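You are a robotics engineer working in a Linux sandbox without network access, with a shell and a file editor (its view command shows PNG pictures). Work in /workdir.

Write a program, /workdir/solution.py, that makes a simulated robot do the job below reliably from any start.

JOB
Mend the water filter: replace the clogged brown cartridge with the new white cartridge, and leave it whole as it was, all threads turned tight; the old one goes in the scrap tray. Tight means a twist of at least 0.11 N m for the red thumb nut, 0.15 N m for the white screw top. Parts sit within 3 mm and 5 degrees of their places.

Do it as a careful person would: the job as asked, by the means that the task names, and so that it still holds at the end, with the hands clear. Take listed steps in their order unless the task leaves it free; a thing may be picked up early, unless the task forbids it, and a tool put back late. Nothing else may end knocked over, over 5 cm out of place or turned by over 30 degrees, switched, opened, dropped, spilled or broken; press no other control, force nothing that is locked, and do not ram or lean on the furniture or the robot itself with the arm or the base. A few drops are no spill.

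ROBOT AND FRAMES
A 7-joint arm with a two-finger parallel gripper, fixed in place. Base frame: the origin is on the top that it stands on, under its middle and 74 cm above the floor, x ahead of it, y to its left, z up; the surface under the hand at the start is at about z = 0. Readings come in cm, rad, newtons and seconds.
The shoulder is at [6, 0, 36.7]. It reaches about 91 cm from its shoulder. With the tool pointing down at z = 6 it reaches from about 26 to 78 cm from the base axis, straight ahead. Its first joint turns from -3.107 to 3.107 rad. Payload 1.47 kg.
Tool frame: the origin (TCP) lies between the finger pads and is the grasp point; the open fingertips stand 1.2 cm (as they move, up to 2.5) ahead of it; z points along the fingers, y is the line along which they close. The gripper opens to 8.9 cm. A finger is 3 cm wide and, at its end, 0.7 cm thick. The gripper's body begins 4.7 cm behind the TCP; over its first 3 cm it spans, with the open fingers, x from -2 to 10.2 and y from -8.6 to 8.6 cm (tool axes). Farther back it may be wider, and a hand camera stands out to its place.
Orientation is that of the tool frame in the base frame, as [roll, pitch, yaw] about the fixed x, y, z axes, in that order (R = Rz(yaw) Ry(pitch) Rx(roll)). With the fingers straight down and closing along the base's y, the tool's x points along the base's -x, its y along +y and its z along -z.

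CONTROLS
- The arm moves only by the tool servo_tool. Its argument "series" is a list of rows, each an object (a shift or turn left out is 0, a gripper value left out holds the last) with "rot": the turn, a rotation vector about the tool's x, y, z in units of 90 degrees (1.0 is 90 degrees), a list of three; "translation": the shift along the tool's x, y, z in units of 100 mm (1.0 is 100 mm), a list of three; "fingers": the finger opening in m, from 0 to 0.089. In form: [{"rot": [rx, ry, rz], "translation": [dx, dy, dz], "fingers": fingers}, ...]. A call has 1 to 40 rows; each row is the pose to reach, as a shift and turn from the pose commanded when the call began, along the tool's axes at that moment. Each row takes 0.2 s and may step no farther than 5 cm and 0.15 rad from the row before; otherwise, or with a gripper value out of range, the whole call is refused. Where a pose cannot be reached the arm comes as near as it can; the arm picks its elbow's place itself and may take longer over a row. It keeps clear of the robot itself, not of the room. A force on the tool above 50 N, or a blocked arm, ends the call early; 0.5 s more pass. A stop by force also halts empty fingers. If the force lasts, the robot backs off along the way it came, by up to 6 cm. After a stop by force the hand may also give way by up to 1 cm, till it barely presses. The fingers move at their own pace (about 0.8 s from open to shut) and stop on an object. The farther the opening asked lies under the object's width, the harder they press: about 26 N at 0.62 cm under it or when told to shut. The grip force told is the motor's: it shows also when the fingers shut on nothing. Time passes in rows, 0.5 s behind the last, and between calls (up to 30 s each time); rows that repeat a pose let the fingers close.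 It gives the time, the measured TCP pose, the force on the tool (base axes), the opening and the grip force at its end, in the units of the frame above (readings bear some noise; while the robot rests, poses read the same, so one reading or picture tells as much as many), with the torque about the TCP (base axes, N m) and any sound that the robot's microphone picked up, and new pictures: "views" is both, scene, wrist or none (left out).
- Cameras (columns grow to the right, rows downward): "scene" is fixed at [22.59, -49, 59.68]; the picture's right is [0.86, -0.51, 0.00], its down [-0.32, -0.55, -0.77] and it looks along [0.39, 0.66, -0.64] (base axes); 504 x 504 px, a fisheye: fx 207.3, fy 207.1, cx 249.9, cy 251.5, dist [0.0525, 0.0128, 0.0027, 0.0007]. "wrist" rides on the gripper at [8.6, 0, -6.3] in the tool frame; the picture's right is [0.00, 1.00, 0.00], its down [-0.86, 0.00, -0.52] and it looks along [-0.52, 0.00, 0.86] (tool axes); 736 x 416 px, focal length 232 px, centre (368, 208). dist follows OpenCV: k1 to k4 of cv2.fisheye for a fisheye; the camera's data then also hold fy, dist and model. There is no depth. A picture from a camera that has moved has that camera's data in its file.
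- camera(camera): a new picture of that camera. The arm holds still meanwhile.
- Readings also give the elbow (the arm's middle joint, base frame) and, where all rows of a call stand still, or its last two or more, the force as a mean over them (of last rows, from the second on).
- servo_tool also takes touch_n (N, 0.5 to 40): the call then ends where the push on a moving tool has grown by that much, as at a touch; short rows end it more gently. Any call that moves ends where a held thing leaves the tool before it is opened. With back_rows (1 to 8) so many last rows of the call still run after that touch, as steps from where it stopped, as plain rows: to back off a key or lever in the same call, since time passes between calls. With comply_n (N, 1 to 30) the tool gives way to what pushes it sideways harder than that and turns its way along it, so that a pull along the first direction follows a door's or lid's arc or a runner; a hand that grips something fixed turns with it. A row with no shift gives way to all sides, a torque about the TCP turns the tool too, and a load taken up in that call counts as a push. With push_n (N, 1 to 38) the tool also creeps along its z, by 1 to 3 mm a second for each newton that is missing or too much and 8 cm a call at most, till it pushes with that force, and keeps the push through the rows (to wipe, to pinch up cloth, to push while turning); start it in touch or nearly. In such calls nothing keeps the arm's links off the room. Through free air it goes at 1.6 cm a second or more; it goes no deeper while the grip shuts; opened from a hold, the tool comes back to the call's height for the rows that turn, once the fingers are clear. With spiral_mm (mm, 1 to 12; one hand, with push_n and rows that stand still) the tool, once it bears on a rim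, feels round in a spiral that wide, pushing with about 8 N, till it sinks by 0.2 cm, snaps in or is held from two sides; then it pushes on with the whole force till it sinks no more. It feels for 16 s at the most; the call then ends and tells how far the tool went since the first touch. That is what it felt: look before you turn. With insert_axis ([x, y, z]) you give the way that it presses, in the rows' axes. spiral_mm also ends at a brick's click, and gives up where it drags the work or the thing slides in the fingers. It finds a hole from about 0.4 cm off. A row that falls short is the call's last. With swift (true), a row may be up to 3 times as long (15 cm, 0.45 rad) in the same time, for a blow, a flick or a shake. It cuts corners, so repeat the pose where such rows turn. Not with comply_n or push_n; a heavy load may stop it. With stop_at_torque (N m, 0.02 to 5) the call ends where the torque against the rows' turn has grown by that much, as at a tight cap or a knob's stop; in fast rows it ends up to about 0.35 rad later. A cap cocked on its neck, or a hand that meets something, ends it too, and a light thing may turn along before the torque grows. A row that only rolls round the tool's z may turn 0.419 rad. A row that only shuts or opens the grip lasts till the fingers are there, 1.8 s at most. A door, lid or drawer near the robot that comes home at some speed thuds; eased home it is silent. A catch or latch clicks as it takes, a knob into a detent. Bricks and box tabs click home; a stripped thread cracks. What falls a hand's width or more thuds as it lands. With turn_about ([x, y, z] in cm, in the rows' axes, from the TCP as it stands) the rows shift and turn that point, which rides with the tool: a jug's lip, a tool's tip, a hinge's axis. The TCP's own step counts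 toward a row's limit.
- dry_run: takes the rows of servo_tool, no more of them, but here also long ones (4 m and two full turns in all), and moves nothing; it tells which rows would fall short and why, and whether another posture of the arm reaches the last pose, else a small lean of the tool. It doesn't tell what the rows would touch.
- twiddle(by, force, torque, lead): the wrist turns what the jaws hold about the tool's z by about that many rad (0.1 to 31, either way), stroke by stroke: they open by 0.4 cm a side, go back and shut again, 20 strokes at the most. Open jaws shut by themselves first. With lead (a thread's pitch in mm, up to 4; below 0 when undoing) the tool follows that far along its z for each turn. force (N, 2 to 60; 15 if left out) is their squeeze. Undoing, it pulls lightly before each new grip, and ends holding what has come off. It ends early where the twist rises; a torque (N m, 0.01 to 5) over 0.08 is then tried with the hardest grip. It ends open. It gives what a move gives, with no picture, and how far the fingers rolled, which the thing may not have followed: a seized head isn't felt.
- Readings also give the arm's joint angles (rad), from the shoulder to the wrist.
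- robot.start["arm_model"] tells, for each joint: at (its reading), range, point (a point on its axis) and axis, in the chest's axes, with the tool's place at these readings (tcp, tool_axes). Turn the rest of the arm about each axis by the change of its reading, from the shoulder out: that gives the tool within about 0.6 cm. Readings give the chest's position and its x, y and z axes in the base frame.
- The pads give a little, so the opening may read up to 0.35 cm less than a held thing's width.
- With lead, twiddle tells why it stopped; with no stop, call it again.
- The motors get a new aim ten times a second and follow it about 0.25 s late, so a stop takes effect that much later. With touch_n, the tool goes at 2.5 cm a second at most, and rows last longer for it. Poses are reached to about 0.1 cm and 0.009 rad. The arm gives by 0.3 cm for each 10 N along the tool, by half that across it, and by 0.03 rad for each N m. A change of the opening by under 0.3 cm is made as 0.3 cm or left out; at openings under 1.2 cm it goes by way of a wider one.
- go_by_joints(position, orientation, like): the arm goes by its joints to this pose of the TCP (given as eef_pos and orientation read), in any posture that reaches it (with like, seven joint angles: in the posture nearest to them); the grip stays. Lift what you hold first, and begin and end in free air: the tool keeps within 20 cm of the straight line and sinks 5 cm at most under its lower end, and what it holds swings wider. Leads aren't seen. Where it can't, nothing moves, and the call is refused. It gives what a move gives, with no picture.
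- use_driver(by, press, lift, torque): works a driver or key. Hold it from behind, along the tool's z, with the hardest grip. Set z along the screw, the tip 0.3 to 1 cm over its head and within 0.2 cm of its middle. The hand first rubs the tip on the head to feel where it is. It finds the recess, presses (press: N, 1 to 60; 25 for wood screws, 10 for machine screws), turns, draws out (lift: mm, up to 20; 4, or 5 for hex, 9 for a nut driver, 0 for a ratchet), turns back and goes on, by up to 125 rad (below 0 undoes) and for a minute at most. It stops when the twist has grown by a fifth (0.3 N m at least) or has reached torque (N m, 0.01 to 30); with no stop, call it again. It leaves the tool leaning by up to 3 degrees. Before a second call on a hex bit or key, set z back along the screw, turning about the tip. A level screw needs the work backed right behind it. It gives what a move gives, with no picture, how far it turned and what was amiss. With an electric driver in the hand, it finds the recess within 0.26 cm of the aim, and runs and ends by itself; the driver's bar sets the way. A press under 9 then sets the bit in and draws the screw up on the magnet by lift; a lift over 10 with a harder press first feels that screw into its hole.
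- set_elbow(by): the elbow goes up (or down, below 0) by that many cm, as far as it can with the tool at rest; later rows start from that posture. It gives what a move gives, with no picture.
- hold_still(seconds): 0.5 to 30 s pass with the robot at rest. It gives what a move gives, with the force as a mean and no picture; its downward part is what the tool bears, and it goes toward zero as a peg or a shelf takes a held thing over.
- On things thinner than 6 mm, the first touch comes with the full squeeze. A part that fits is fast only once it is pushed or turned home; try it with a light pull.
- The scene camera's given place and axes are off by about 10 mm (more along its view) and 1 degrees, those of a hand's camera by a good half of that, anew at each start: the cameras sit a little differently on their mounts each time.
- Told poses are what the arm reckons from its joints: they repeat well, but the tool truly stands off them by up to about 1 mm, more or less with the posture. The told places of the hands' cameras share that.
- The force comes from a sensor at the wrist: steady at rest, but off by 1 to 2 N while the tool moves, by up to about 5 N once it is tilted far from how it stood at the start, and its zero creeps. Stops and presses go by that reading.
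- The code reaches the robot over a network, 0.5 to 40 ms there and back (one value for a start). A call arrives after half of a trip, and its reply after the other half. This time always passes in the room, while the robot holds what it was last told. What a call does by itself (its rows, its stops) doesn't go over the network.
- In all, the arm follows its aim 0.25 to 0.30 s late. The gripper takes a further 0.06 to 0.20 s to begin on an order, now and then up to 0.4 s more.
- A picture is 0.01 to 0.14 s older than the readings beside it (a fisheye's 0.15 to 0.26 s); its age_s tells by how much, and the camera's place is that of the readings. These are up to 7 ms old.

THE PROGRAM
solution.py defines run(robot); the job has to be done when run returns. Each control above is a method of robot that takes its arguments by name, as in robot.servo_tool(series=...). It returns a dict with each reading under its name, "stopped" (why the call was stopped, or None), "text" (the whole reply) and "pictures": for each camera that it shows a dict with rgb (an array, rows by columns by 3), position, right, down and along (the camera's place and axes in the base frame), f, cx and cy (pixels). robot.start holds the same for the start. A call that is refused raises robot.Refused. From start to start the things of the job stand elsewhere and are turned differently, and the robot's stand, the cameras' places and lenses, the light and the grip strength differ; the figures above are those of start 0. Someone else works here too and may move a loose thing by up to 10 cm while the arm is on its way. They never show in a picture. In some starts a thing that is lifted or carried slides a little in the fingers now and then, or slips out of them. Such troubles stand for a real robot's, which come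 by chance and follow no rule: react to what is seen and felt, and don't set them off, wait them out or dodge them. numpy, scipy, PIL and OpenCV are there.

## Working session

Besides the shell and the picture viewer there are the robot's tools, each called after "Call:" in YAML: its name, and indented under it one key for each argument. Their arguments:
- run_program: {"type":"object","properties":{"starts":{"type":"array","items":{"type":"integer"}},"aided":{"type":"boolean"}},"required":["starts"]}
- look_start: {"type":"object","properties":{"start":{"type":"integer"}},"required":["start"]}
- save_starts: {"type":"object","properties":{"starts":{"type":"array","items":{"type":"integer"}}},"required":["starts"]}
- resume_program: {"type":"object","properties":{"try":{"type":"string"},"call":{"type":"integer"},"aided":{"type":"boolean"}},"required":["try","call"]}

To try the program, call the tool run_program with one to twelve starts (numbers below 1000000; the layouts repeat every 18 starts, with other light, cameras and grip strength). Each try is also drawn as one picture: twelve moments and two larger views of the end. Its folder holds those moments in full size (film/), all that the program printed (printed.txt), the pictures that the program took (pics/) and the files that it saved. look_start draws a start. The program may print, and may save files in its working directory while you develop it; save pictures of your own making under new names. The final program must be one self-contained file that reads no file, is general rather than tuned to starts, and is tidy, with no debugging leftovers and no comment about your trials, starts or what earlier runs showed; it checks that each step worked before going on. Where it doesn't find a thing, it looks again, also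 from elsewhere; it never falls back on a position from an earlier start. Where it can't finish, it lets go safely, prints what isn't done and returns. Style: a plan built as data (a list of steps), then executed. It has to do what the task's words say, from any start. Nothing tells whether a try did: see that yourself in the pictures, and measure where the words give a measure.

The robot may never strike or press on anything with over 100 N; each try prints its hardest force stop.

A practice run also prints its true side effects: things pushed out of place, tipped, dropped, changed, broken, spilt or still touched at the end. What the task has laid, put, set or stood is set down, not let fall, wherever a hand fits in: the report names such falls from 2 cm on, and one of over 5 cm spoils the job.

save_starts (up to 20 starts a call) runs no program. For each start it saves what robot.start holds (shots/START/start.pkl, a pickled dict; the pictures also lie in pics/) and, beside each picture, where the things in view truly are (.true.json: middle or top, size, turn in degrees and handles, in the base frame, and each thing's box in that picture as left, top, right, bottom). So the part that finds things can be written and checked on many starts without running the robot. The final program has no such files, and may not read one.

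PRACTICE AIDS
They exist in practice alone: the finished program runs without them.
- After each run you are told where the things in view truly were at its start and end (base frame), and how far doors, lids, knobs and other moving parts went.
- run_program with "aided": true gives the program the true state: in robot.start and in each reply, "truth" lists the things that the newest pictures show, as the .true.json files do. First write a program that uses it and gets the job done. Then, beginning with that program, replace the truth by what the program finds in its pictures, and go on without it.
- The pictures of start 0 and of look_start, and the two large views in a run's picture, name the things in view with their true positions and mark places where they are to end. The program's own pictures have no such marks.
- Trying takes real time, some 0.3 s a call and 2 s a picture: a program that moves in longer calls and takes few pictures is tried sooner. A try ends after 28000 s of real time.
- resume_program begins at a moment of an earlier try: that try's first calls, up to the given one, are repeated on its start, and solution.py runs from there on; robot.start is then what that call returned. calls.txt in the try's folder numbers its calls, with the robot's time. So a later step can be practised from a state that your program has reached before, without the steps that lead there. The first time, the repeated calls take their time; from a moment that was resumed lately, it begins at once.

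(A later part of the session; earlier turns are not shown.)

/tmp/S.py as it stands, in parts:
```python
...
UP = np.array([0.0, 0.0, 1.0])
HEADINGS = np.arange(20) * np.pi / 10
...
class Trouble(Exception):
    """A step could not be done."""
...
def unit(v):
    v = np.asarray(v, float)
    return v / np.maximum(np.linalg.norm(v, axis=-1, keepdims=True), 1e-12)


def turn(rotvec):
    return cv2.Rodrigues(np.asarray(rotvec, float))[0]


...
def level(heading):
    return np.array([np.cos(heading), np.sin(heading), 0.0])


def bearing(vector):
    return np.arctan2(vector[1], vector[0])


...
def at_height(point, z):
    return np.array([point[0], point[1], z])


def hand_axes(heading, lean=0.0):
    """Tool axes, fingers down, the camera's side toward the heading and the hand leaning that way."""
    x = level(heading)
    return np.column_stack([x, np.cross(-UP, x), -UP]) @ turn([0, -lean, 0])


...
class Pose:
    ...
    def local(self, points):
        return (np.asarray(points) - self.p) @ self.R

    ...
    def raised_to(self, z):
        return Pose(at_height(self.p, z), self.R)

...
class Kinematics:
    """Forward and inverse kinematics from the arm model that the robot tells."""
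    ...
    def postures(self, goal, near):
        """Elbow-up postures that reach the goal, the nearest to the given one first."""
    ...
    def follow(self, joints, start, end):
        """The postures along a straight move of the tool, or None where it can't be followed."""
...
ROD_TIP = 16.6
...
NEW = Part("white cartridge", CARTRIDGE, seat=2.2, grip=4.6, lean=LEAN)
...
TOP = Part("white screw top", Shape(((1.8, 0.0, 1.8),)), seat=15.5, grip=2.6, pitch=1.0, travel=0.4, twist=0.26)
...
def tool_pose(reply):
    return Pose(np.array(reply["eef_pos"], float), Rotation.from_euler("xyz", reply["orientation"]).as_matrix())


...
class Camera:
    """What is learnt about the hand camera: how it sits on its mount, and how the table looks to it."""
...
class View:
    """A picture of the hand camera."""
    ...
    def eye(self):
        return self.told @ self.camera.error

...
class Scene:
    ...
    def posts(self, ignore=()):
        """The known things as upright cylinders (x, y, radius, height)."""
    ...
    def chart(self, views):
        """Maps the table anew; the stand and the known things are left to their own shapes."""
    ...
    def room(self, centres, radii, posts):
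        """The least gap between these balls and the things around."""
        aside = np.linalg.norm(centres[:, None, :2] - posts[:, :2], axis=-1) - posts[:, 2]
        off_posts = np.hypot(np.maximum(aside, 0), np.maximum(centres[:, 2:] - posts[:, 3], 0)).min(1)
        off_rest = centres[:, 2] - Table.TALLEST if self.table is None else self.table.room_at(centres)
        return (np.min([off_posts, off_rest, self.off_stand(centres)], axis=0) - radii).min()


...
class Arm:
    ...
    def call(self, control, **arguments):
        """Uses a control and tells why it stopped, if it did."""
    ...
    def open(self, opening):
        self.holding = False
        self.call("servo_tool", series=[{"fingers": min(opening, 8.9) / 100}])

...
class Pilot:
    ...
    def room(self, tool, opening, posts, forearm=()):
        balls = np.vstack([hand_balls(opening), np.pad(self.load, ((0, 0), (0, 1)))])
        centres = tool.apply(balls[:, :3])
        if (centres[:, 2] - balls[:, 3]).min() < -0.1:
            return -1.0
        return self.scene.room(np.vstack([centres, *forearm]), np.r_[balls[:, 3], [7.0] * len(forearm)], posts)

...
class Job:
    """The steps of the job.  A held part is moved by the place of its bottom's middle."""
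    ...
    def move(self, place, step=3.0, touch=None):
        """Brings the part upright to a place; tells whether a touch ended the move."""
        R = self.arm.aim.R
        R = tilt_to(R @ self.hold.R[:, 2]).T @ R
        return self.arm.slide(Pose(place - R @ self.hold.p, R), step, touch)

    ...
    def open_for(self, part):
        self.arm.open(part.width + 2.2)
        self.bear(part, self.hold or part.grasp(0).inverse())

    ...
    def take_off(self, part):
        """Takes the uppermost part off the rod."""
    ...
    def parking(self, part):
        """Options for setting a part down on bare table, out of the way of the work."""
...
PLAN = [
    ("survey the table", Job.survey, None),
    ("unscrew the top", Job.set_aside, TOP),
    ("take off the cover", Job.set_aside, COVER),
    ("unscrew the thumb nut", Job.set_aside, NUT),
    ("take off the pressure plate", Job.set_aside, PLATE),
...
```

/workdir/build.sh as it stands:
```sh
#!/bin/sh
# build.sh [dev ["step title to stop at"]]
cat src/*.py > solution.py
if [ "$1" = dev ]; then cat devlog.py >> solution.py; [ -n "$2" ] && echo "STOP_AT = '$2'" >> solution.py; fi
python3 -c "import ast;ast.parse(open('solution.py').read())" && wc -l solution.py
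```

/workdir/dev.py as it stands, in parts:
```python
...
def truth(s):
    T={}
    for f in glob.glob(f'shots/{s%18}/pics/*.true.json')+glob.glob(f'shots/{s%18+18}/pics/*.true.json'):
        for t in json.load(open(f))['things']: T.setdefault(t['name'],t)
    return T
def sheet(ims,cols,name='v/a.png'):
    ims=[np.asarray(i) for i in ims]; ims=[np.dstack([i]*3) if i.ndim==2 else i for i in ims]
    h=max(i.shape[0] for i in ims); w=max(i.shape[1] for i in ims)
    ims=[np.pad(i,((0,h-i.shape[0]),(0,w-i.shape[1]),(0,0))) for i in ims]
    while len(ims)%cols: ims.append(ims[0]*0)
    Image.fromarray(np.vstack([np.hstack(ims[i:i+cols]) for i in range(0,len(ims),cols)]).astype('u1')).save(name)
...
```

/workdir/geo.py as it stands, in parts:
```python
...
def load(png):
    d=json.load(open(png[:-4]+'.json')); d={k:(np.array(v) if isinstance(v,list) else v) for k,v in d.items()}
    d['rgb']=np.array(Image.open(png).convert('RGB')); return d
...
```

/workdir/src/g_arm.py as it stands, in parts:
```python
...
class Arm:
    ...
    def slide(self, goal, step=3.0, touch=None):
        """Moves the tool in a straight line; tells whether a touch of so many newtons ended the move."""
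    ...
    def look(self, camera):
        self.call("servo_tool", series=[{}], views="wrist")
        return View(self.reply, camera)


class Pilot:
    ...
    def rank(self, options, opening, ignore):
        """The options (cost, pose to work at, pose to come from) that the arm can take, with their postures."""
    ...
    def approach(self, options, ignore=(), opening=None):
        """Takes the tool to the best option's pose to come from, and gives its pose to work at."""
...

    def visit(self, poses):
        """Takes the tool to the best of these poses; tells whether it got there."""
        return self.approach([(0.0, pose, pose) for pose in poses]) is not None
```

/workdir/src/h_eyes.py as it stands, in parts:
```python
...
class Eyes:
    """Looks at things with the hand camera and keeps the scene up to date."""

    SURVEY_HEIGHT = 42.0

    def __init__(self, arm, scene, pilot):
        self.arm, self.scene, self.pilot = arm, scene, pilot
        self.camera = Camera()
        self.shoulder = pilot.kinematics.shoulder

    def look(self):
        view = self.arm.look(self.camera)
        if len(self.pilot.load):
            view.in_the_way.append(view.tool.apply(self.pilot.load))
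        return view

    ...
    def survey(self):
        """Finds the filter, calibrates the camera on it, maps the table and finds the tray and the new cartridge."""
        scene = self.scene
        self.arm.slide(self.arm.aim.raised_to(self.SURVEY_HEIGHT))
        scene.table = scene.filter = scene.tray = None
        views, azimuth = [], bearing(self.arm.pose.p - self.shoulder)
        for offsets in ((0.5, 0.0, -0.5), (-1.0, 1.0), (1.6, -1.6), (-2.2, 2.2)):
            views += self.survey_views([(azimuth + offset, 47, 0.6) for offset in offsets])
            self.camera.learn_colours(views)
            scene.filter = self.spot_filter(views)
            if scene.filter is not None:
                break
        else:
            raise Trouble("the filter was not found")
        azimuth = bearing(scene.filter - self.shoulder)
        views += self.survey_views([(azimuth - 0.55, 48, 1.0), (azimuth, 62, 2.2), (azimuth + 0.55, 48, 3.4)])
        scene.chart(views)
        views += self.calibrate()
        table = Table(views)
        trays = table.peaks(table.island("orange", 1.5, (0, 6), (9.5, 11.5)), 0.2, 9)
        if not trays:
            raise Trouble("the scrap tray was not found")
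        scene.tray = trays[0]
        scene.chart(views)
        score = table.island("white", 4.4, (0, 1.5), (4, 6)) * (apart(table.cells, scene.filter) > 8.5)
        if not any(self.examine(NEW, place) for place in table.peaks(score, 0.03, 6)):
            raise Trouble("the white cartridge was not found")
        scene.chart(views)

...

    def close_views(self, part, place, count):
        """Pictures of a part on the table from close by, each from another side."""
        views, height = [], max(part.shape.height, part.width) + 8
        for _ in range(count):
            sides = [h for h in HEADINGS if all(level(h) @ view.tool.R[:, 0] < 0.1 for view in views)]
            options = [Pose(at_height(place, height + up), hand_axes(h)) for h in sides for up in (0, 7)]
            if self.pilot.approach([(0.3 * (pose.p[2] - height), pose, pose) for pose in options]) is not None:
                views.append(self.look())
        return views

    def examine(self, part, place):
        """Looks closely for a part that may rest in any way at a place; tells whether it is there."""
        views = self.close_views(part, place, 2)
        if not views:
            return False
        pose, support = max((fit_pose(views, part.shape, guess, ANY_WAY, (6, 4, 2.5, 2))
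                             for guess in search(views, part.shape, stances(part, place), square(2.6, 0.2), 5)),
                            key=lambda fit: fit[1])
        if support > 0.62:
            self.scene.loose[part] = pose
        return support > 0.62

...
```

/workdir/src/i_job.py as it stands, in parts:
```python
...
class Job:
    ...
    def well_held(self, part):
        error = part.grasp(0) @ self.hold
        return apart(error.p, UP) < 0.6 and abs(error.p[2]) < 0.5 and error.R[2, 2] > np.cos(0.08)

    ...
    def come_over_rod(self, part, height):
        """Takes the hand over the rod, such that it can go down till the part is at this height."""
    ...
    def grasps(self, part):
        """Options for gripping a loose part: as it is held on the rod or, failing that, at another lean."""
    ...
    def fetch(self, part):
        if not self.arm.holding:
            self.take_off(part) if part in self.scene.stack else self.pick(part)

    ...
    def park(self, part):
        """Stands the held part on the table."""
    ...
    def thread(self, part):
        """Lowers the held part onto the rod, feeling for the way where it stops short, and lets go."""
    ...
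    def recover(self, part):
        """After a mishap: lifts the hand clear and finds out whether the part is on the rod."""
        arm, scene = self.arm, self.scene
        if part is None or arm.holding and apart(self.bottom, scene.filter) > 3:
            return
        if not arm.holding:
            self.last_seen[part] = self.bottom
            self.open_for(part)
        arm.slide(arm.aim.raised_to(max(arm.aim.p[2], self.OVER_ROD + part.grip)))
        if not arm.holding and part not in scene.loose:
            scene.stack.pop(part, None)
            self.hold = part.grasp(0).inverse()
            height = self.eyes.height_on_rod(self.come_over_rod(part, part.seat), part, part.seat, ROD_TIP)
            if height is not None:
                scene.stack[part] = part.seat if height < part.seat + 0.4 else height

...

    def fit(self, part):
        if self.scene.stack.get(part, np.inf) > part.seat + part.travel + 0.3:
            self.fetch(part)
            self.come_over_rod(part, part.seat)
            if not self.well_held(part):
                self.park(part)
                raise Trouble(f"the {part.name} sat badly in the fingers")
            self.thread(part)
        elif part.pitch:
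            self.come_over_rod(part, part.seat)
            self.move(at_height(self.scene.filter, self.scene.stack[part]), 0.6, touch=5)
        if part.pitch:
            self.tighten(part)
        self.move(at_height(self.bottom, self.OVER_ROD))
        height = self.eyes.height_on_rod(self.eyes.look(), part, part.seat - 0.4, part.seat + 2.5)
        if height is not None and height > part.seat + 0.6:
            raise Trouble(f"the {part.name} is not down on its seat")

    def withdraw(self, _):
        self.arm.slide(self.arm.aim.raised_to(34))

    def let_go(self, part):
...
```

```bash
cd /workdir; cat >> dev.py <<'EOF'
def load_run(run):
    """replies with rgb, of a dev run"""
    R=pickle.load(open(f'runs/{run}/replies.pkl','rb'))
    P=sorted(glob.glob(f'runs/{run}/pics/*wrist.png'))[1:]
    for r,p in zip(R,P):
        d=json.load(open(p[:-4]+'.json')); d['rgb']=np.array(Image.open(p).convert('RGB')); r['pictures']={'wrist':d}; r['png']=p
    return R
class FakeRobot:
    class Refused(Exception): pass
    def __init__(s,st): s.start=pickle.load(open(f'shots/{st%36}/start.pkl','rb'))
def cam_of(r):
    c=Camera(); c.error=Pose(*r['error']); c.wood=r['wood']; return c
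EOF
cat > t9.py <<'EOF'
from dev import *
ims=[]
for s,pl in ((2,(24,-11)),(5,(15.9,-12.2)),(13,(30.7,-71))):
    R=load_run(f'013_start{s}')[:13]
    cam=cam_of(R[12]); views=[View(r,cam) for r in R[:12]]
    job=Job(FakeRobot(s)); sc=job.scene; T=truth(s)
    sc.filter=at_height(T['water filter base']['centre'],0); sc.tray=at_height(T['scrap tray']['centre'],0)
    sc.chart(views)
    H=(sc.table.room==0).sum(-1)
    im=cv2.applyColorMap((H*9).astype('u1'),cv2.COLORMAP_JET)[...,::-1].copy()
    im=cv2.resize(im,None,fx=3,fy=3,interpolation=0)
    cv2.circle(im,(int((pl[1]+95)*3),int((pl[0]+60)*3)),5,(255,255,255),1)
    ims.append(im)
    for z in (13,20):
        print(s,z,[round(job.pilot.room(Pose(np.r_[pl,z],hand_axes(h)),8.9,sc.posts()),1) for h in HEADINGS])
        print('   ',[len(job.pilot.kinematics.postures(Pose(np.r_[pl,z],hand_axes(h)),job.arm.joints)) for h in HEADINGS])
sheet(ims,3)
EOF
python3 t9.py
```

```text
2 13 [np.float64(5.5), np.float64(5.4), np.float64(5.3), np.float64(5.3), np.float64(5.4), np.float64(5.5), np.float64(3.6), np.float64(1.9), np.float64(1.0), np.float64(1.3), np.float64(2.6), np.float64(4.7), np.float64(5.3), np.float64(5.3), np.float64(5.4), np.float64(5.5), np.float64(5.4), np.float64(5.3), np.float64(5.3), np.float64(5.4)]
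    [0, 0, 0, 0, 0, 0, 0, 0, 0, 0, 0, 0, 0, 0, 0, 0, 0, 0, 0, 0]
2 20 [np.float64(9.1), np.float64(8.2), np.float64(6.8), np.float64(6.1), np.float64(6.3), np.float64(5.8), np.float64(3.6), np.float64(1.9), np.float64(1.1), np.float64(1.3), np.float64(2.7), np.float64(4.7), np.float64(6.8), np.float64(6.1), np.float64(6.3), np.float64(7.4), np.float64(9.1), np.float64(9.1), np.float64(9.1), np.float64(9.1)]
    [0, 0, 0, 0, 0, 0, 0, 0, 0, 0, 0, 0, 0, 0, 0, 0, 0, 0, 0, 0]
5 13 [np.float64(2.9), np.float64(1.4), np.float64(0.7), np.float64(1.0), np.float64(0.7), np.float64(-1.6), np.float64(-3.5), np.float64(-4.4), np.float64(-3.9), np.float64(-2.3), np.float64(-0.1), np.float64(1.4), np.float64(0.7), np.float64(1.0), np.float64(2.3), np.float64(3.1), np.float64(3.2), np.float64(3.6), np.float64(3.7), np.float64(3.7)]
    [0, 0, 0, 0, 0, 0, 0, 0, 0, 0, 0, 0, 0, 0, 0, 0, 0, 0, 0, 0]
5 20 [np.float64(2.9), np.float64(1.4), np.float64(0.7), np.float64(1.0), np.float64(0.8), np.float64(-1.5), np.float64(-3.4), np.float64(-4.2), np.float64(-3.8), np.float64(-2.2), np.float64(-0.0), np.float64(1.4), np.float64(0.7), np.float64(1.0), np.float64(2.3), np.float64(3.7), np.float64(3.7), np.float64(3.7), np.float64(3.7), np.float64(3.7)]
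    [0, 0, 0, 0, 0, 0, 0, 0, 0, 0, 0, 0, 0, 0, 0, 0, 0, 0, 0, 0]
13 13 [np.float64(2.3), np.float64(2.4), np.float64(2.6), np.float64(3.3), np.float64(4.1), np.float64(4.2), np.float64(3.5), np.float64(2.8), np.float64(2.4), np.float64(2.3), np.float64(2.3), np.float64(2.4), np.float64(2.6), np.float64(3.3), np.float64(4.1), np.float64(4.2), np.float64(3.5), np.float64(2.8), np.float64(2.4), np.float64(2.3)]
    [0, 0, 0, 0, 0, 0, 0, 0, 0, 0, 0, 0, 0, 0, 0, 0, 0, 0, 0, 0]
13 20 [np.float64(9.3), np.float64(9.3), np.float64(9.4), np.float64(9.6), np.float64(10.0), np.float64(10.0), np.float64(9.7), np.float64(9.4), np.float64(9.3), np.float64(9.2), np.float64(9.3), np.float64(9.3), np.float64(9.4), np.float64(9.6), np.float64(10.0), np.float64(10.0), np.float64(9.7), np.float64(9.4), np.float64(9.3), np.float64(9.2)]
    [0, 0, 0, 0, 0, 0, 0, 0, 0, 0, 0, 0, 0, 0, 0, 0, 0, 0, 0, 0]
```

View /workdir/v/a.png

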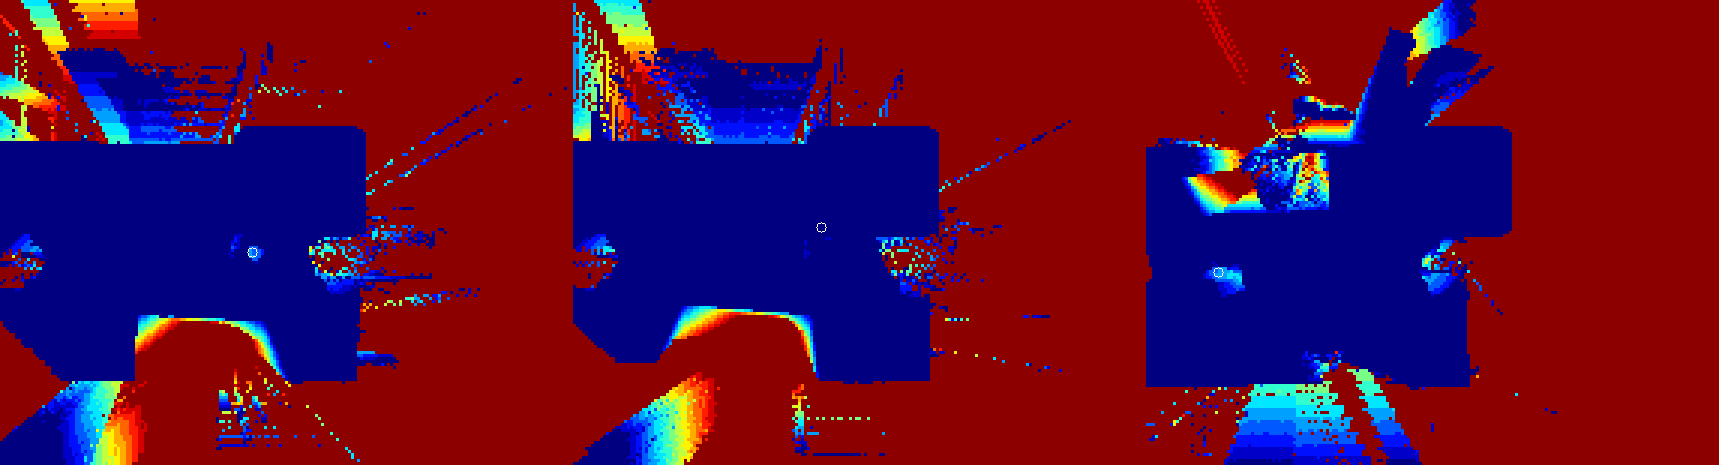

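```bash
cd /workdir; python3 - <<'EOF'
import re
p='src/h_eyes.py'; s=open(p).read()
a=s.index('    def close_views'); b=s.index('    def examine')
s=s[:a]+'''    def close_views(self, part, place, count):
        """Pictures of a part on the table from close by, each from another side."""
        middle, distance = at_height(place, part.shape.height / 2), max(part.shape.height, part.width) + 14
        views = []
        for _ in range(count):
            options = []
            for cost, slant, lean, farther in self.CLOSE_VIEWS:
                for heading in HEADINGS:
                    ray, R = np.sin(slant) * level(heading) + np.cos(slant) * UP, hand_axes(heading, lean)
                    pose = Pose(middle + (distance + farther) * ray - R @ self.mount, R)
                    alike = max([ray @ unit(view.eye.p - middle) for view in views], default=0)
                    options.append((cost + 40 * max(alike - 0.8, 0), pose, pose))
            if self.pilot.approach(options) is not None:
                views.append(self.look())
        return views

'''+s[b:]
s=s.replace('''    SURVEY_HEIGHT = 42.0
''','''    SURVEY_HEIGHT = 42.0
    # cost, slant of the line of sight, lean of the hand, added distance
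    CLOSE_VIEWS = ((0, 0.47, 0.0, 0), (1.5, 0.7, 0.3, 0), (1.5, 0.0, -0.2, 0), (2, 0.47, 0.0, 7), (2.5, 0.85, 0.6, 0),
                   (3, 0.0, -0.5, 4))
''')
s=s.replace('''        self.shoulder = pilot.kinematics.shoulder
''','''        self.shoulder = pilot.kinematics.shoulder
        self.mount = arm.pose.local(arm.reply["pictures"]["wrist"]["position"])
''')
s=s.replace("        self.arm.slide(self.arm.aim.raised_to(self.SURVEY_HEIGHT))\n","        self.pilot.rise(self.SURVEY_HEIGHT)\n")
s=s.replace("(azimuth, 62, 2.2)","(azimuth, 55, 2.2)")
open(p,'w').write(s)
p='src/g_arm.py'; s=open(p).read()
s=s.replace('''    def visit(self, poses):''','''    def rise(self, height):
        """Lifts the tool straight up to this height, or as far as the arm can."""
        arm = self.arm
        for z in np.arange(height, arm.aim.p[2] + 0.1, -2):
            if self.kinematics.follow(arm.joints, arm.aim, arm.aim.raised_to(z)):
                return arm.slide(arm.aim.raised_to(z))

    def visit(self, poses):''')
open(p,'w').write(s)
p='src/i_job.py'; s=open(p).read()
s=s.replace("        self.arm.slide(self.arm.aim.raised_to(34))\n","        self.pilot.rise(34)\n")
s=s.replace("        arm.slide(arm.aim.raised_to(max(arm.aim.p[2], self.OVER_ROD + part.grip)))\n","        self.pilot.rise(self.OVER_ROD + part.grip)\n")
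open(p,'w').write(s)
EOF
cat > t10.py <<'EOF'
from dev import *
import time
class Kin(FakeRobot):
    """kinematic stand-in"""
    def __init__(s,st):
        super().__init__(st); s.r=dict(s.start); s.k=Kinematics(s.start); s.q=np.array(s.r['joint angles']); s.log=[]
    def _set(s,pose,q):
        s.q=q; s.r=dict(s.r); s.r['eef_pos']=pose.p; s.r['orientation']=Rotation.from_matrix(pose.R).as_euler('xyz'); s.r['joint angles']=q; s.r['stopped']=None; return s.r
    def go_by_joints(s,position,orientation,like): return s._set(Pose(np.array(position),Rotation.from_euler('xyz',orientation).as_matrix()),np.array(like))
    def servo_tool(s,series,**k):
        p=tool_pose(s.r); row=series[-1]
        if 'fingers' in row: s.r['gripper_width']=row['fingers']*100
        g=p@Pose(np.array(row.get('translation',[0,0,0]))*10.,turn(np.array(row.get('rot',[0,0,0]))*np.pi/2))
        path=s.k.follow(s.q,p,g)
        return s._set(g,path[-1]) if path else s._set(p,s.q)
if __name__=='__main__':
  for s in (2,5,7,8,11,13):
    R=load_run(f'013_start{s}')[:13]
    cam=cam_of(R[12]); views=[View(r,cam) for r in R[:12]]
    job=Job(Kin(s)); sc=job.scene; T=truth(s)
    sc.filter=at_height(T['water filter base']['centre'],0); sc.tray=at_height(T['scrap tray']['centre'],0)
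    sc.chart(views); job.pilot.rise(42)
    c=np.array(T['new white cartridge']['centre']); t0=time.time()
    vs=job.eyes.close_views(NEW,c,2)
    print(s,c,[(np.round(v.eye.p-c,0),round(float(np.arccos(-v.tool.R[2,2])),2)) for v in vs],round(time.time()-t0,1))
    tilt=np.radians(T['new white cartridge']['tilt'])
    for h in (np.arange(4)*np.pi/2 if tilt else [0]):
        Rr=turn(tilt*level(h)); sc.loose[NEW]=Pose(c-2*Rr[:,2],Rr); sc.chart(views); t0=time.time()
        rk=job.pilot.rank(job.grasps(NEW),7.2,[NEW])
        print('   ',len(rk),[(round(float(x[0]),1),round(float(bearing(x[1].R[:,0])),1),round(float(np.degrees(np.arccos(-x[1].R[2,2]))))) for x in rk[:3]],round(time.time()-t0,1))
EOF
python3 t10.py
```

```text
2 [ 24.  -11.    2.6] [(array([-21., -27.,  36.]), 0.2), (array([-21., -27.,  36.]), 0.2)] 1.5
    11 [(2.6, 1.0, 26), (2.6, 0.8, 31), (2.7, 1.0, 26)] 0.1
    13 [(1.8, 0.8, 53), (1.8, 1.2, 50), (2.5, 0.8, 53)] 0.1
    13 [(1.9, -1.3, 22), (2.3, -1.0, 26), (2.3, -1.3, 22)] 0.1
    16 [(3.2, -0.0, 21), (3.2, -0.3, 22), (3.5, -0.8, 31)] 0.1
5 [ 15.9 -12.2   2.7] [(array([ -1., -24.,  42.]), 0.6), (array([ -1., -24.,  42.]), 0.6)] 0.9
    4 [(2.8, -0.1, 46), (3.2, 0.2, 41), (5.4, 0.2, 41)] 0.0
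    7 [(6.5, -0.4, 40), (6.7, 0.0, 41), (7.2, -0.7, 39)] 0.1
    5 [(4.3, -0.5, 36), (4.5, -0.2, 41), (4.6, -0.2, 41)] 0.0
    4 [(3.6, -0.5, 25), (4.3, -0.8, 31), (4.3, -0.3, 22)] 0.1
7 [ 24.6 -21.4   2.8] [(array([-18., -29.,  36.]), 0.2), (array([-18., -29.,  36.]), 0.2)] 1.1
    12 [(1.0, 0.6, 38), (1.0, -2.2, 38), (1.3, 0.6, 38)] 0.1
8 [31.4 10.   2.8] [(array([-18.,  35.,  40.]), 0.2), (array([-18.,  35.,  40.]), 0.2)] 1.1
    5 [(2.0, -1.3, 38), (2.2, -0.9, 38), (2.3, -0.6, 38)] 0.1Traceback (most recent call last):
  File "/workdir/t10.py", line 21, in <module>
    sc.filter=at_height(T['water filter base']['centre'],0); sc.tray=at_height(T['scrap tray']['centre'],0)
                                                                               ~^^^^^^^^^^^^^^
KeyError: 'scrap tray'
```

```bash
cd /workdir; python3 - <<'EOF'
s=open('t10.py').read()
s=s.replace("s.r['stopped']=None; return s.r","s.r['stopped']=None; c=pose@MT; s.r['pictures']={'wrist':dict(s.r['pictures']['wrist'],position=c.p,right=c.R[:,0],down=c.R[:,1],along=c.R[:,2])}; return s.r")
s=s.replace("T=truth(s)","T={t['name']:t for r in R for t in r['truth']}")
open('t10.py','w').write(s)
EOF
python3 t10.py
```

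```text
2 [ 24.  -11.    2.6] [(array([-0., -0., 18.]), 0.2), (array([10., -7., 14.]), 0.3)] 1.1
    9 [(2.3, 1.0, 26), (2.4, 0.8, 31), (2.7, -2.4, 53)] 0.1
    10 [(1.6, 1.2, 50), (1.6, 0.8, 53), (2.6, -2.1, 36)] 0.1
    11 [(1.6, -1.3, 22), (1.8, -1.0, 26), (2.1, 0.1, 46)] 0.1
    13 [(2.6, -0.0, 21), (2.8, -0.3, 22), (3.3, -0.8, 31)] 0.1
5 [ 15.9 -12.2   2.7] [(array([  8., -12.,  12.]), 0.6), (array([14., -0., 12.]), 0.6)] 1.4
    4 [(2.9, -0.1, 46), (3.2, 0.2, 41), (5.5, 0.2, 41)] 0.0
    7 [(6.5, -0.4, 40), (6.7, 0.0, 41), (7.3, -0.7, 39)] 0.1
    5 [(4.3, -0.5, 36), (4.5, -0.2, 41), (4.6, -0.2, 41)] 0.0
    4 [(3.6, -0.5, 25), (4.3, -0.8, 31), (4.3, -0.3, 22)] 0.1
7 [ 24.6 -21.4   2.8] [(array([-0., -0., 18.]), 0.2), (array([12.,  0., 14.]), 0.3)] 0.9
    10 [(0.6, 0.6, 38), (1.0, 0.3, 38), (1.0, -2.2, 38)] 0.1
8 [31.4 10.   2.8] [(array([ 0., -0., 18.]), 0.2), (array([12., -4., 14.]), 0.3)] 0.9
    6 [(1.6, -0.9, 38), (1.7, -1.3, 38), (1.9, -0.6, 38)] 0.1
11 [30.1 11.   2.8] [(array([12.,  0., 14.]), 0.3), (array([-0., -0., 18.]), 0.2)] 1.3
    4 [(2.1, -0.9, 38), (2.4, -1.3, 38), (2.8, -0.9, 38)] 0.0
13 [ 30.7 -71.    2.8] [(array([-0.,  0., 18.]), 0.2), (array([ 4., 12., 14.]), 0.3)] 3.5
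    2 [(6.4, 1.6, 23), (8.7, 1.6, 23)] 0.5
```

```bash
cd /workdir; python3 - <<'EOF'
p='src/i_job.py'; s=open(p).read()
old=s[s.index("    def fit(self, part):"):s.index("        elif part.pitch:\n            self.come_over_rod(part, part.seat)")]
new='''    def bring(self, part):
        """Brings a part over the rod; one that sits badly in the fingers is set down and gripped anew."""
        for _ in range(4):
            self.fetch(part)
            if self.well_held(part):
                self.come_over_rod(part, part.seat)
                if self.well_held(part):
                    return
            self.park(part)
        raise Trouble(f"the {part.name} sits badly in the fingers")

    def fit(self, part):
        if self.scene.stack.get(part, np.inf) > part.seat + part.travel + 0.3:
            self.bring(part)
            self.thread(part)
'''
s=s.replace(old,new)
open(p,'w').write(s)
EOF
./build.sh dev
```

```text
1417 solution.py
```

Call:
run_program:
  starts: [1,2,5,7,13]
  aided: true

```text
start 1: the program ran to its end; ended at 233 s after 63 calls; force stops 0; side effects: none; picture: runs/014_start1/film.png
truly, at the start (base frame, cm): water filter base middle [18.2, 31.3, 8.3], turned 64.0 degrees; new white cartridge middle [25.6, 11.3, 2.8], turned 3.0 degrees; blue spacer middle [18.2, 31.3, 6.7], turned 64.0 degrees; carbon block middle [18.2, 31.3, 8.8], turned 64.0 degrees; pressure plate middle [18.2, 31.3, 10.8], turned 64.0 degrees; filter cover middle [18.2, 31.3, 8.9], turned 64.0 degrees; red thumb nut middle [18.2, 31.3, 12.3], turned 64.0 degrees; white screw top middle [18.2, 31.3, 16.4], turned 64.0 degrees; clogged brown cartridge middle [18.2, 31.3, 4.2], turned 64.0 degrees; filter scrap top [27.1, 52.3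, 0.4], turned 84.0 degrees; water filter leaflet middle [-5.3, 50.3, 13.3], turned 95.0 degrees
truly, at the end (base frame, cm): water filter base middle [18.2, 31.3, 8.3], turned 64.0 degrees; new white cartridge middle [25.6, 11.3, 2.8], turned 3.0 degrees; carbon block middle [18.2, 31.3, 8.8], turned 64.0 degrees; pressure plate middle [18.2, 31.3, 10.8], turned 64.0 degrees; filter cover middle [18.2, 31.3, 8.9], turned 64.0 degrees; white screw top middle [18.2, 31.3, 16.8], turned -97.0 degrees; clogged brown cartridge middle [18.2, 31.3, 4.2], turned 64.0 degrees; filter scrap top [27.1, 52.3, 0.4], turned 84.0 degrees; water filter leaflet middle [-5.3, 50.3, 13.3], turned 95.0 degrees; cartridge board middle [29.2, 12.8, 0.4], turned 87.0 degrees; scrap tray middle [27.1, 52.3, 1.5], turned 84.0 degrees
unscrew the top: no place was found for the white screw top
unscrew the top: no place was found for the white screw top
unscrew the top: no place was found for the white screw top
unscrew the top: no place was found for the white screw top
unscrew the top: no place was found for the white screw top
unscrew the top: no place was found for the white screw top
Not done: unscrew the top; take off the cover; unscrew the thumb nut; take off the pressure plate; take off the carbon block; take off the spacer; put the brown cartridge in the scrap tray; fit the white cartridge; fit the spacer; fit the carbon block; fit the pressure plate; screw the thumb nut tight; fit the cover; screw the top tight; lift the hand clear.

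start 2: the program ran to its end; ended at 72 s after 41 calls; force stops 0; side effects: none; picture: runs/014_start2/film.png
truly, at the start (base frame, cm): water filter base middle [34.0, -40.7, 8.3], turned -94.0 degrees; new white cartridge middle [24.0, -11.0, 2.6], turned 30.0 degrees; blue spacer middle [34.0, -40.7, 6.7], turned -94.0 degrees; carbon block middle [34.0, -40.7, 8.8], turned -94.0 degrees; pressure plate middle [34.0, -40.7, 10.8], turned -94.0 degrees; filter cover middle [34.0, -40.7, 8.9], turned -94.0 degrees; red thumb nut middle [34.0, -40.7, 12.3], turned -94.0 degrees; white screw top middle [34.0, -40.7, 16.4], turned -94.0 degrees; clogged brown cartridge middle [34.0, -40.7, 4.2], turned -94.0 degrees; filter scrap top [21.4, -65.1, 0.4], turned -101.0 degrees; cartridge board middle [21.9, -16.3, 0.4], turned -91.0 degrees; scrap tray middle [21.4, -65.1, 1.5], turned -101.0 degrees
truly, at the end (base frame, cm): water filter base middle [34.0, -40.7, 8.3], turned -94.0 degrees; new white cartridge middle [24.0, -11.0, 2.6], turned 30.0 degrees; blue spacer middle [34.0, -40.7, 6.7], turned -94.0 degrees; carbon block middle [34.0, -40.7, 8.8], turned -94.0 degrees; pressure plate middle [34.0, -40.7, 10.8], turned -94.0 degrees; filter cover middle [34.0, -40.7, 8.9], turned -94.0 degrees; red thumb nut middle [34.0, -40.7, 12.3], turned -94.0 degrees; white screw top middle [34.0, -40.7, 16.4], turned -94.0 degrees; clogged brown cartridge middle [34.0, -40.7, 4.2], turned -94.0 degrees; filter scrap top [21.4, -65.1, 0.4], turned -101.0 degrees; cartridge board middle [21.9, -16.3, 0.4], turned -91.0 degrees; water filter leaflet middle [55.1, -29.0, 13.3], turned -93.0 degrees
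unscrew the top: the hand has no room at the filter
unscrew the top: the hand has no room at the filter
unscrew the top: the hand has no room at the filter
unscrew the top: the hand has no room at the filter
unscrew the top: the hand has no room at the filter
unscrew the top: the hand has no room at the filter
Not done: unscrew the top; take off the cover; unscrew the thumb nut; take off the pressure plate; take off the carbon block; take off the spacer; put the brown cartridge in the scrap tray; fit the white cartridge; fit the spacer; fit the carbon block; fit the pressure plate; screw the thumb nut tight; fit the cover; screw the top tight; lift the hand clear.

start 5: the program ran to its end; ended at 210 s after 47 calls; force stops 0; side effects: none; picture: runs/014_start5/film.png
truly, at the start (base frame, cm): water filter base middle [30.9, -39.5, 8.3], turned -88.0 degrees; new white cartridge middle [15.9, -12.2, 2.7], turned -8.0 degrees; carbon block middle [30.9, -39.5, 8.8], turned -88.0 degrees; pressure plate middle [30.9, -39.5, 10.8], turned -88.0 degrees; filter cover middle [30.9, -39.5, 8.9], turned -88.0 degrees; red thumb nut middle [30.9, -39.5, 12.3], turned -88.0 degrees; white screw top middle [30.9, -39.5, 16.4], turned -88.0 degrees; clogged brown cartridge middle [30.9, -39.5, 4.2], turned -88.0 degrees; filter scrap top [21.1, -61.1, 0.4], turned -87.0 degrees; water filter leaflet middle [52.5, -38.2, 13.3], turned -95.0 degrees; cartridge board middle [21.0, -16.5, 0.4], turned -83.0 degrees
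truly, at the end (base frame, cm): water filter base middle [30.9, -39.5, 8.3], turned -88.0 degrees; new white cartridge middle [15.9, -12.2, 2.7], turned -8.0 degrees; carbon block middle [30.9, -39.5, 8.8], turned -88.0 degrees; pressure plate middle [30.9, -39.5, 10.8], turned -88.0 degrees; filter cover middle [30.9, -39.5, 8.9], turned -88.0 degrees; red thumb nut middle [30.9, -39.5, 12.3], turned -88.0 degrees; white screw top middle [30.9, -39.5, 16.8], turned -87.0 degrees; clogged brown cartridge middle [30.9, -39.5, 4.2], turned -88.0 degrees; filter scrap top [21.1, -61.1, 0.4], turned -87.0 degrees; water filter leaflet middle [52.5, -38.2, 13.3], turned -95.0 degrees; scrap tray middle [21.1, -61.1, 1.5], turned -87.0 degrees; cartridge board middle [21.0, -16.5, 0.4], turned -83.0 degrees
unscrew the top: no place was found for the white screw top
unscrew the top: no place was found for the white screw top
unscrew the top: no place was found for the white screw top
unscrew the top: no place was found for the white screw top
unscrew the top: no place was found for the white screw top
unscrew the top: no place was found for the white screw top
Not done: unscrew the top; take off the cover; unscrew the thumb nut; take off the pressure plate; take off the carbon block; take off the spacer; put the brown cartridge in the scrap tray; fit the white cartridge; fit the spacer; fit the carbon block; fit the pressure plate; screw the thumb nut tight; fit the cover; screw the top tight; lift the hand clear.

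start 7: the program ran to its end; ended at 228 s after 50 calls; force stops 0; side effects: none; picture: runs/014_start7/film.png
truly, at the start (base frame, cm): water filter base middle [27.5, -43.9, 8.3], turned -95.0 degrees; new white cartridge middle [24.6, -21.4, 2.8], turned -105.0 degrees; carbon block middle [27.5, -43.9, 8.8], turned -95.0 degrees; pressure plate middle [27.5, -43.9, 10.8], turned -95.0 degrees; filter cover middle [27.5, -43.9, 8.9], turned -95.0 degrees; red thumb nut middle [27.5, -43.9, 12.3], turned -95.0 degrees; white screw top middle [27.5, -43.9, 16.4], turned -95.0 degrees; clogged brown cartridge middle [27.5, -43.9, 4.2], turned -95.0 degrees; filter scrap top [25.1, -68.7, 0.4], turned -103.0 degrees; scrap tray middle [25.1, -68.7, 1.5], turned -103.0 degrees; cartridge board middle [21.2, -25.2, 0.4], turned -86.0 degrees; water filter leaflet middle [53.1, -46.6, 13.3], turned -79.0 degrees
truly, at the end (base frame, cm): water filter base middle [27.5, -43.9, 8.3], turned -95.0 degrees; new white cartridge middle [24.6, -21.4, 2.8], turned -105.0 degrees; carbon block middle [27.5, -43.9, 8.8], turned -95.0 degrees; pressure plate middle [27.5, -43.9, 10.8], turned -95.0 degrees; filter cover middle [27.5, -43.9, 8.9], turned -95.0 degrees; white screw top middle [27.5, -43.9, 16.8], turned 65.0 degrees; clogged brown cartridge middle [27.5, -43.9, 4.2], turned -95.0 degrees; filter scrap top [25.1, -68.7, 0.4], turned -103.0 degrees; water filter leaflet middle [53.1, -46.6, 13.3], turned -79.0 degrees; cartridge board middle [21.2, -25.2, 0.4], turned -86.0 degrees; scrap tray middle [25.1, -68.7, 1.5], turned -103.0 degrees
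unscrew the top: no place was found for the white screw top
unscrew the top: no place was found for the white screw top
unscrew the top: no place was found for the white screw top
unscrew the top: no place was found for the white screw top
unscrew the top: no place was found for the white screw top
unscrew the top: no place was found for the white screw top
Not done: unscrew the top; take off the cover; unscrew the thumb nut; take off the pressure plate; take off the carbon block; take off the spacer; put the brown cartridge in the scrap tray; fit the white cartridge; fit the spacer; fit the carbon block; fit the pressure plate; screw the thumb nut tight; fit the cover; screw the top tight; lift the hand clear.

start 13: the program ran to its end; ended at 228 s after 50 calls; force stops 0; side effects: none; picture: runs/014_start13/film.png
truly, at the start (base frame, cm): water filter base middle [30.0, -47.7, 8.3], turned 70.0 degrees; new white cartridge middle [30.7, -71.0, 2.8], turned -103.0 degrees; blue spacer middle [30.0, -47.7, 6.7], turned 70.0 degrees; carbon block middle [30.0, -47.7, 8.8], turned 70.0 degrees; pressure plate middle [30.0, -47.7, 10.8], turned 70.0 degrees; filter cover middle [30.0, -47.7, 8.9], turned 70.0 degrees; red thumb nut middle [30.0, -47.7, 12.3], turned 70.0 degrees; white screw top middle [30.0, -47.7, 16.4], turned 70.0 degrees; clogged brown cartridge middle [30.0, -47.7, 4.2], turned 70.0 degrees; filter scrap top [29.9, -19.2, 0.4], turned 111.0 degrees; water filter leaflet middle [0.5, -55.8, 13.3], turned 92.0 degrees
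truly, at the end (base frame, cm): water filter base middle [30.1, -47.7, 8.3], turned 70.0 degrees; new white cartridge middle [30.7, -71.0, 2.8], turned -103.0 degrees; carbon block middle [30.1, -47.7, 8.8], turned 70.0 degrees; pressure plate middle [30.1, -47.7, 10.8], turned 70.0 degrees; filter cover middle [30.1, -47.7, 8.9], turned 70.0 degrees; red thumb nut middle [30.1, -47.7, 12.3], turned 70.0 degrees; white screw top middle [30.1, -47.7, 16.8], turned -32.0 degrees; clogged brown cartridge middle [30.1, -47.7, 4.2], turned 70.0 degrees; filter scrap top [29.9, -19.2, 0.4], turned 111.0 degrees; cartridge board middle [32.9, -67.3, 0.4], turned 109.0 degrees; water filter leaflet middle [0.5, -55.8, 13.3], turned 92.0 degrees; scrap tray middle [29.9, -19.2, 1.5], turned 111.0 degrees
unscrew the top: no place was found for the white screw top
unscrew the top: no place was found for the white screw top
unscrew the top: no place was found for the white screw top
unscrew the top: no place was found for the white screw top
unscrew the top: no place was found for the white screw top
unscrew the top: no place was found for the white screw top
Not done: unscrew the top; take off the cover; unscrew the thumb nut; take off the pressure plate; take off the carbon block; take off the spacer; put the brown cartridge in the scrap tray; fit the white cartridge; fit the spacer; fit the carbon block; fit the pressure plate; screw the thumb nut tight; fit the cover; screw the top tight; lift the hand clear.
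```

```bash
cd /workdir; grep -v '^   #' runs/014_start7/log.txt | cut -c1-170 | sed -n '14,40p'; echo; grep -v '^   #' runs/014_start2/log.txt | cut -c1-170 | sed -n '14,24p'; grep -v '^   #' runs/014_start1/log.txt | cut -c1-170 | sed -n '14,34p'
```

```text
 approach [ 30.47 -34.77  27.  ] head=1.28 [] cpu0.0
 calibrate 7 [-0.42  0.38 -0.52] [ 0.3  -0.06  0.04] sup=0.90 [ 27.5  -43.95   0.  ] err=[ 0.   -0.05  0.  ] tilt=0 [] cpu0.6
 approach [ 22.47 -27.45  12.97] head=1.26 [] cpu0.8
 approach [ 25.35 -22.69  12.91] head=-1.26 [] cpu0.3
 examine white cartridge True [ 24.63 -21.33   2.84] mytilt=1.3 err=[0.03 0.07 0.04] tilt=0 [0.81, 0.8, 0.81, 0.83, 0.8] cpu1.6
== unscrew the top
 approach [ 27.5  -43.95  18.1 ] head=-1.26 [] cpu0.3
 sight_filter True [ 27.44 -43.96   0.  ] err=[-0.06 -0.06  0.  ] tilt=0 [0.88] cpu0.0
 sight_filter True [ 27.48 -43.93   0.  ] err=[-0.02 -0.03  0.  ] tilt=0 [0.87] cpu0.0
 sight_filter True [ 27.48 -43.95   0.  ] err=[-0.02 -0.05  0.  ] tilt=0 [0.87] cpu0.0
 approach NONE [] cpu0.8
!! TROUBLE no place was found for the white screw top
 approach NONE [] cpu0.8
!! TROUBLE no place was found for the white screw top
 approach NONE [] cpu0.9
!! TROUBLE no place was found for the white screw top
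 approach NONE [] cpu0.9
!! TROUBLE no place was found for the white screw top
 approach NONE [] cpu0.9
!! TROUBLE no place was found for the white screw top
 approach NONE [] cpu0.9
!! TROUBLE no place was found for the white screw top
 approach NONE [] cpu0.9

 approach [ 35.38 -30.62  27.  ] head=1.43 [] cpu0.0
 calibrate 7 [ 0.08 -0.17 -0.67] [-0.42  0.09  0.17] sup=0.92 [ 34.   -40.77   0.  ] err=[-0.   -0.07  0.  ] tilt=0 [] cpu0.6
 approach [ 22.44 -12.07  12.95] head=-2.20 [] cpu0.9
 approach [ 23.67 -17.48  13.02] head=1.57 [] cpu0.7
 examine white cartridge True [ 24.01 -10.98   2.62] mytilt=16.6 err=[0.01 0.02 0.02] tilt=17 [0.77, 0.58, 0.77, 0.78, 0.57] cpu2.1
== unscrew the top
 approach NONE [] cpu0.8
!! TROUBLE the hand has no room at the filter
 approach NONE [] cpu0.6
 approach NONE [] cpu0.6
 approach NONE [] cpu0.6
 approach [21.9 22.5 27. ] head=-1.20 [] cpu0.1
 calibrate 7 [-0.2   0.05  0.18] [-0.24  0.24 -0.87] sup=0.93 [18.27 31.44  0.  ] err=[0.07 0.14 0.  ] tilt=0 [] cpu0.7
 approach [27.11  7.99 12.98] head=-1.26 [] cpu0.8
 approach [26.46  2.81 13.02] head=1.57 [] cpu0.6
 examine white cartridge True [25.56 11.39  2.79] mytilt=0.8 err=[-0.04  0.09 -0.01] tilt=0 [0.85, 0.85, 0.65, 0.86, 0.64] cpu2.0
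== unscrew the top
 approach [18.27 31.44 18.1 ] head=0.31 [] cpu0.3
 sight_filter True [18.27 31.46  0.  ] err=[0.07 0.16 0.  ] tilt=0 [0.9] cpu0.0
 sight_filter True [18.28 31.45  0.  ] err=[0.08 0.15 0.  ] tilt=0 [0.9] cpu0.0
 sight_filter True [18.27 31.46  0.  ] err=[0.07 0.16 0.  ] tilt=0 [0.91] cpu0.0
 approach NONE [] cpu1.1
!! TROUBLE no place was found for the white screw top
 approach NONE [] cpu1.1
!! TROUBLE no place was found for the white screw top
 approach NONE [] cpu1.1
!! TROUBLE no place was found for the white screw top
 approach NONE [] cpu1.1
!! TROUBLE no place was found for the white screw top
 approach NONE [] cpu1.1
!! TROUBLE no place was found for the white screw top
 approach NONE [] cpu1.1
```

```bash
cd /workdir; cat > t11.py <<'EOF'
# whole job, kinematically, with vision stubbed
from t10 import *
def setup(run,s):
    R=load_run(run); n=[i for i,r in enumerate(R) if r['step']=='survey the table']
    R=[R[i] for i in n]; cam=cam_of(R[-1]); views=[View(r,cam) for r in R[:-2]]
    job=Job(Kin(s)); sc=job.scene; T={t['name']:t for r in R for t in r['truth']}
    sc.filter=at_height(T['water filter base']['centre'],0); sc.tray=at_height(T['scrap tray']['centre'],0)
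    c=np.array(T['new white cartridge']['centre']); tilt=np.radians(T['new white cartridge']['tilt'])
    away=unit(at_height(c-T['cartridge board']['centre'],0)) if 'cartridge board' in T else level(0)
    Rr=turn(tilt*np.cross(UP,away)); sc.loose[NEW]=Pose(c-2*Rr[:,2],Rr)
    sc.chart(views); job.pilot.rise(42)
    arm,eyes=job.arm,job.eyes
    def grip(w): arm.call('servo_tool',series=[{'fingers':w/100}]); arm.robot.r['gripper_force']=20; arm.holding=True; return True
    def twiddle(turns,part,torque):
        if turns<0: grip(part.width); return 'come off'
        return 'rose'
    def lower(place,exp):
        job.move(at_height(place,exp)); return None if exp==ROD_TIP else exp
    arm.grip=grip; arm.twiddle=twiddle; job.lower=lower
    eyes.sight_filter=lambda *a,**k:True; eyes.sight_tray=lambda *a:True; eyes.height_on_rod=lambda *a:None
    eyes.find_hold=lambda v,p,h:h; eyes.sight=lambda part: bool(eyes.close_views(part,sc.middle(part),1))
    class V: 
        def __init__(s): s.tool=arm.pose; s.eye=arm.pose@MT; s.in_the_way=[]
    eyes.look=V
    return job,views
def play(run,s,show=True):
    job,views=setup(run,s); t0=time.time(); out=[]; parks={}
    for title,step,part in PLAN[1:]:
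        try: step(job,part)
        except Trouble as t: out.append(f'!! {title}: {t}'); break
        if step is Job.set_aside: parks[part.name.split()[-1]]=tuple(int(x) for x in job.scene.middle(part)[:2])
    print(s,job.scene.filter[:2],parks,out,round(time.time()-t0))
    return job,views
if __name__=='__main__':
    for run in sys.argv[1:]: play(run,int(run.split('start')[1]))
EOF
cat > t12.py <<'EOF'
from t11 import *
job,views=setup('014_start2',2); sc=job.scene
job.open_for(TOP)
for c,w,h in job.options(at_height(sc.filter,15.5),18.6)[::2]:
    print(round(job.pilot.room(w,5.8,sc.posts(['rod'])),1),end=' ')
H=(sc.table.room==0).sum(-1)
im=cv2.applyColorMap((H*9).astype('u1'),cv2.COLORMAP_JET)[...,::-1].copy()
im=cv2.resize(im,None,fx=3,fy=3,interpolation=0)
print(job.pilot.rank(job.options(at_height(sc.filter,15.5),18.6),5.8,['rod'])[:1])
job,views=setup('014_start7',7); sc=job.scene
job.take_off(TOP); o=job.parking(TOP); print(len(o)); 
print([round(job.pilot.room(w,3.5,sc.posts()),2) for c,w,h in o[::200]])
EOF
python3 t12.py; grep '^   #' runs/014_start2/log.txt | tail -6 | cut -c1-200
```

```text
2.4 2.6 6.5 5.5 7.1 8.5 8.4 6.5 5.5 6.4 [(np.float64(0.356044719070073), Pose(p=array([ 34. , -40.7,  18.1]), R=array([[-0.951,  0.309,  0.   ],
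       [ 0.309,  0.951,  0.   ],
       [ 0.   ,  0.   , -1.   ]])), Pose(p=array([ 34. , -40.7,  21.2]), R=array([[-0.951,  0.309,  0.   ],
       [ 0.309,  0.951,  0.   ],
       [ 0.   ,  0.   , -1.   ]])), array([-0.932,  0.228, -0.038,  2.11 ,  0.012,  0.803,  2.479]))]
2360
[-1.0, -1.0, -1.0, -1.0, -1.0, -1.0, -1.0, -1.0, -1.0, -1.0, -1.0, -1.0]
   #36 servo t=65.1 p=[ 23.65 -17.5   21.2 ] F=[ 0.  -0.2 -0.1] w=5.81 g=0.2   joints allow a turn about the tool's z of: [3.665, -3.491]
   #37 servo t=66.5 p=[ 23.65 -17.5   21.2 ] F=[-0.1  0.   0.1] w=5.81 g=0.1   joints allow a turn about the tool's z of: [3.665, -3.491]
   #38 servo t=67.9 p=[ 23.65 -17.5   21.2 ] F=[ 0.1 -0.1  0. ] w=5.81 g=0.0   joints allow a turn about the tool's z of: [3.665, -3.491]
   #39 servo t=69.3 p=[ 23.65 -17.5   21.2 ] F=[0.  0.2 0. ] w=5.81 g=0.0   joints allow a turn about the tool's z of: [3.665, -3.491]
   #40 servo t=71.1 p=[ 23.65 -17.5   21.2 ] F=[ 0.   0.3 -0.3] w=8.88 g=0.0   joints allow a turn about the tool's z of: [3.665, -3.491]
   #41 servo t=72.0 p=[ 23.6  -17.51  23.99] F=[ 0.2 -0.4 -0.1] w=8.88 g=0.0   joints allow a turn about the tool's z of: [3.665, -3.491]
```

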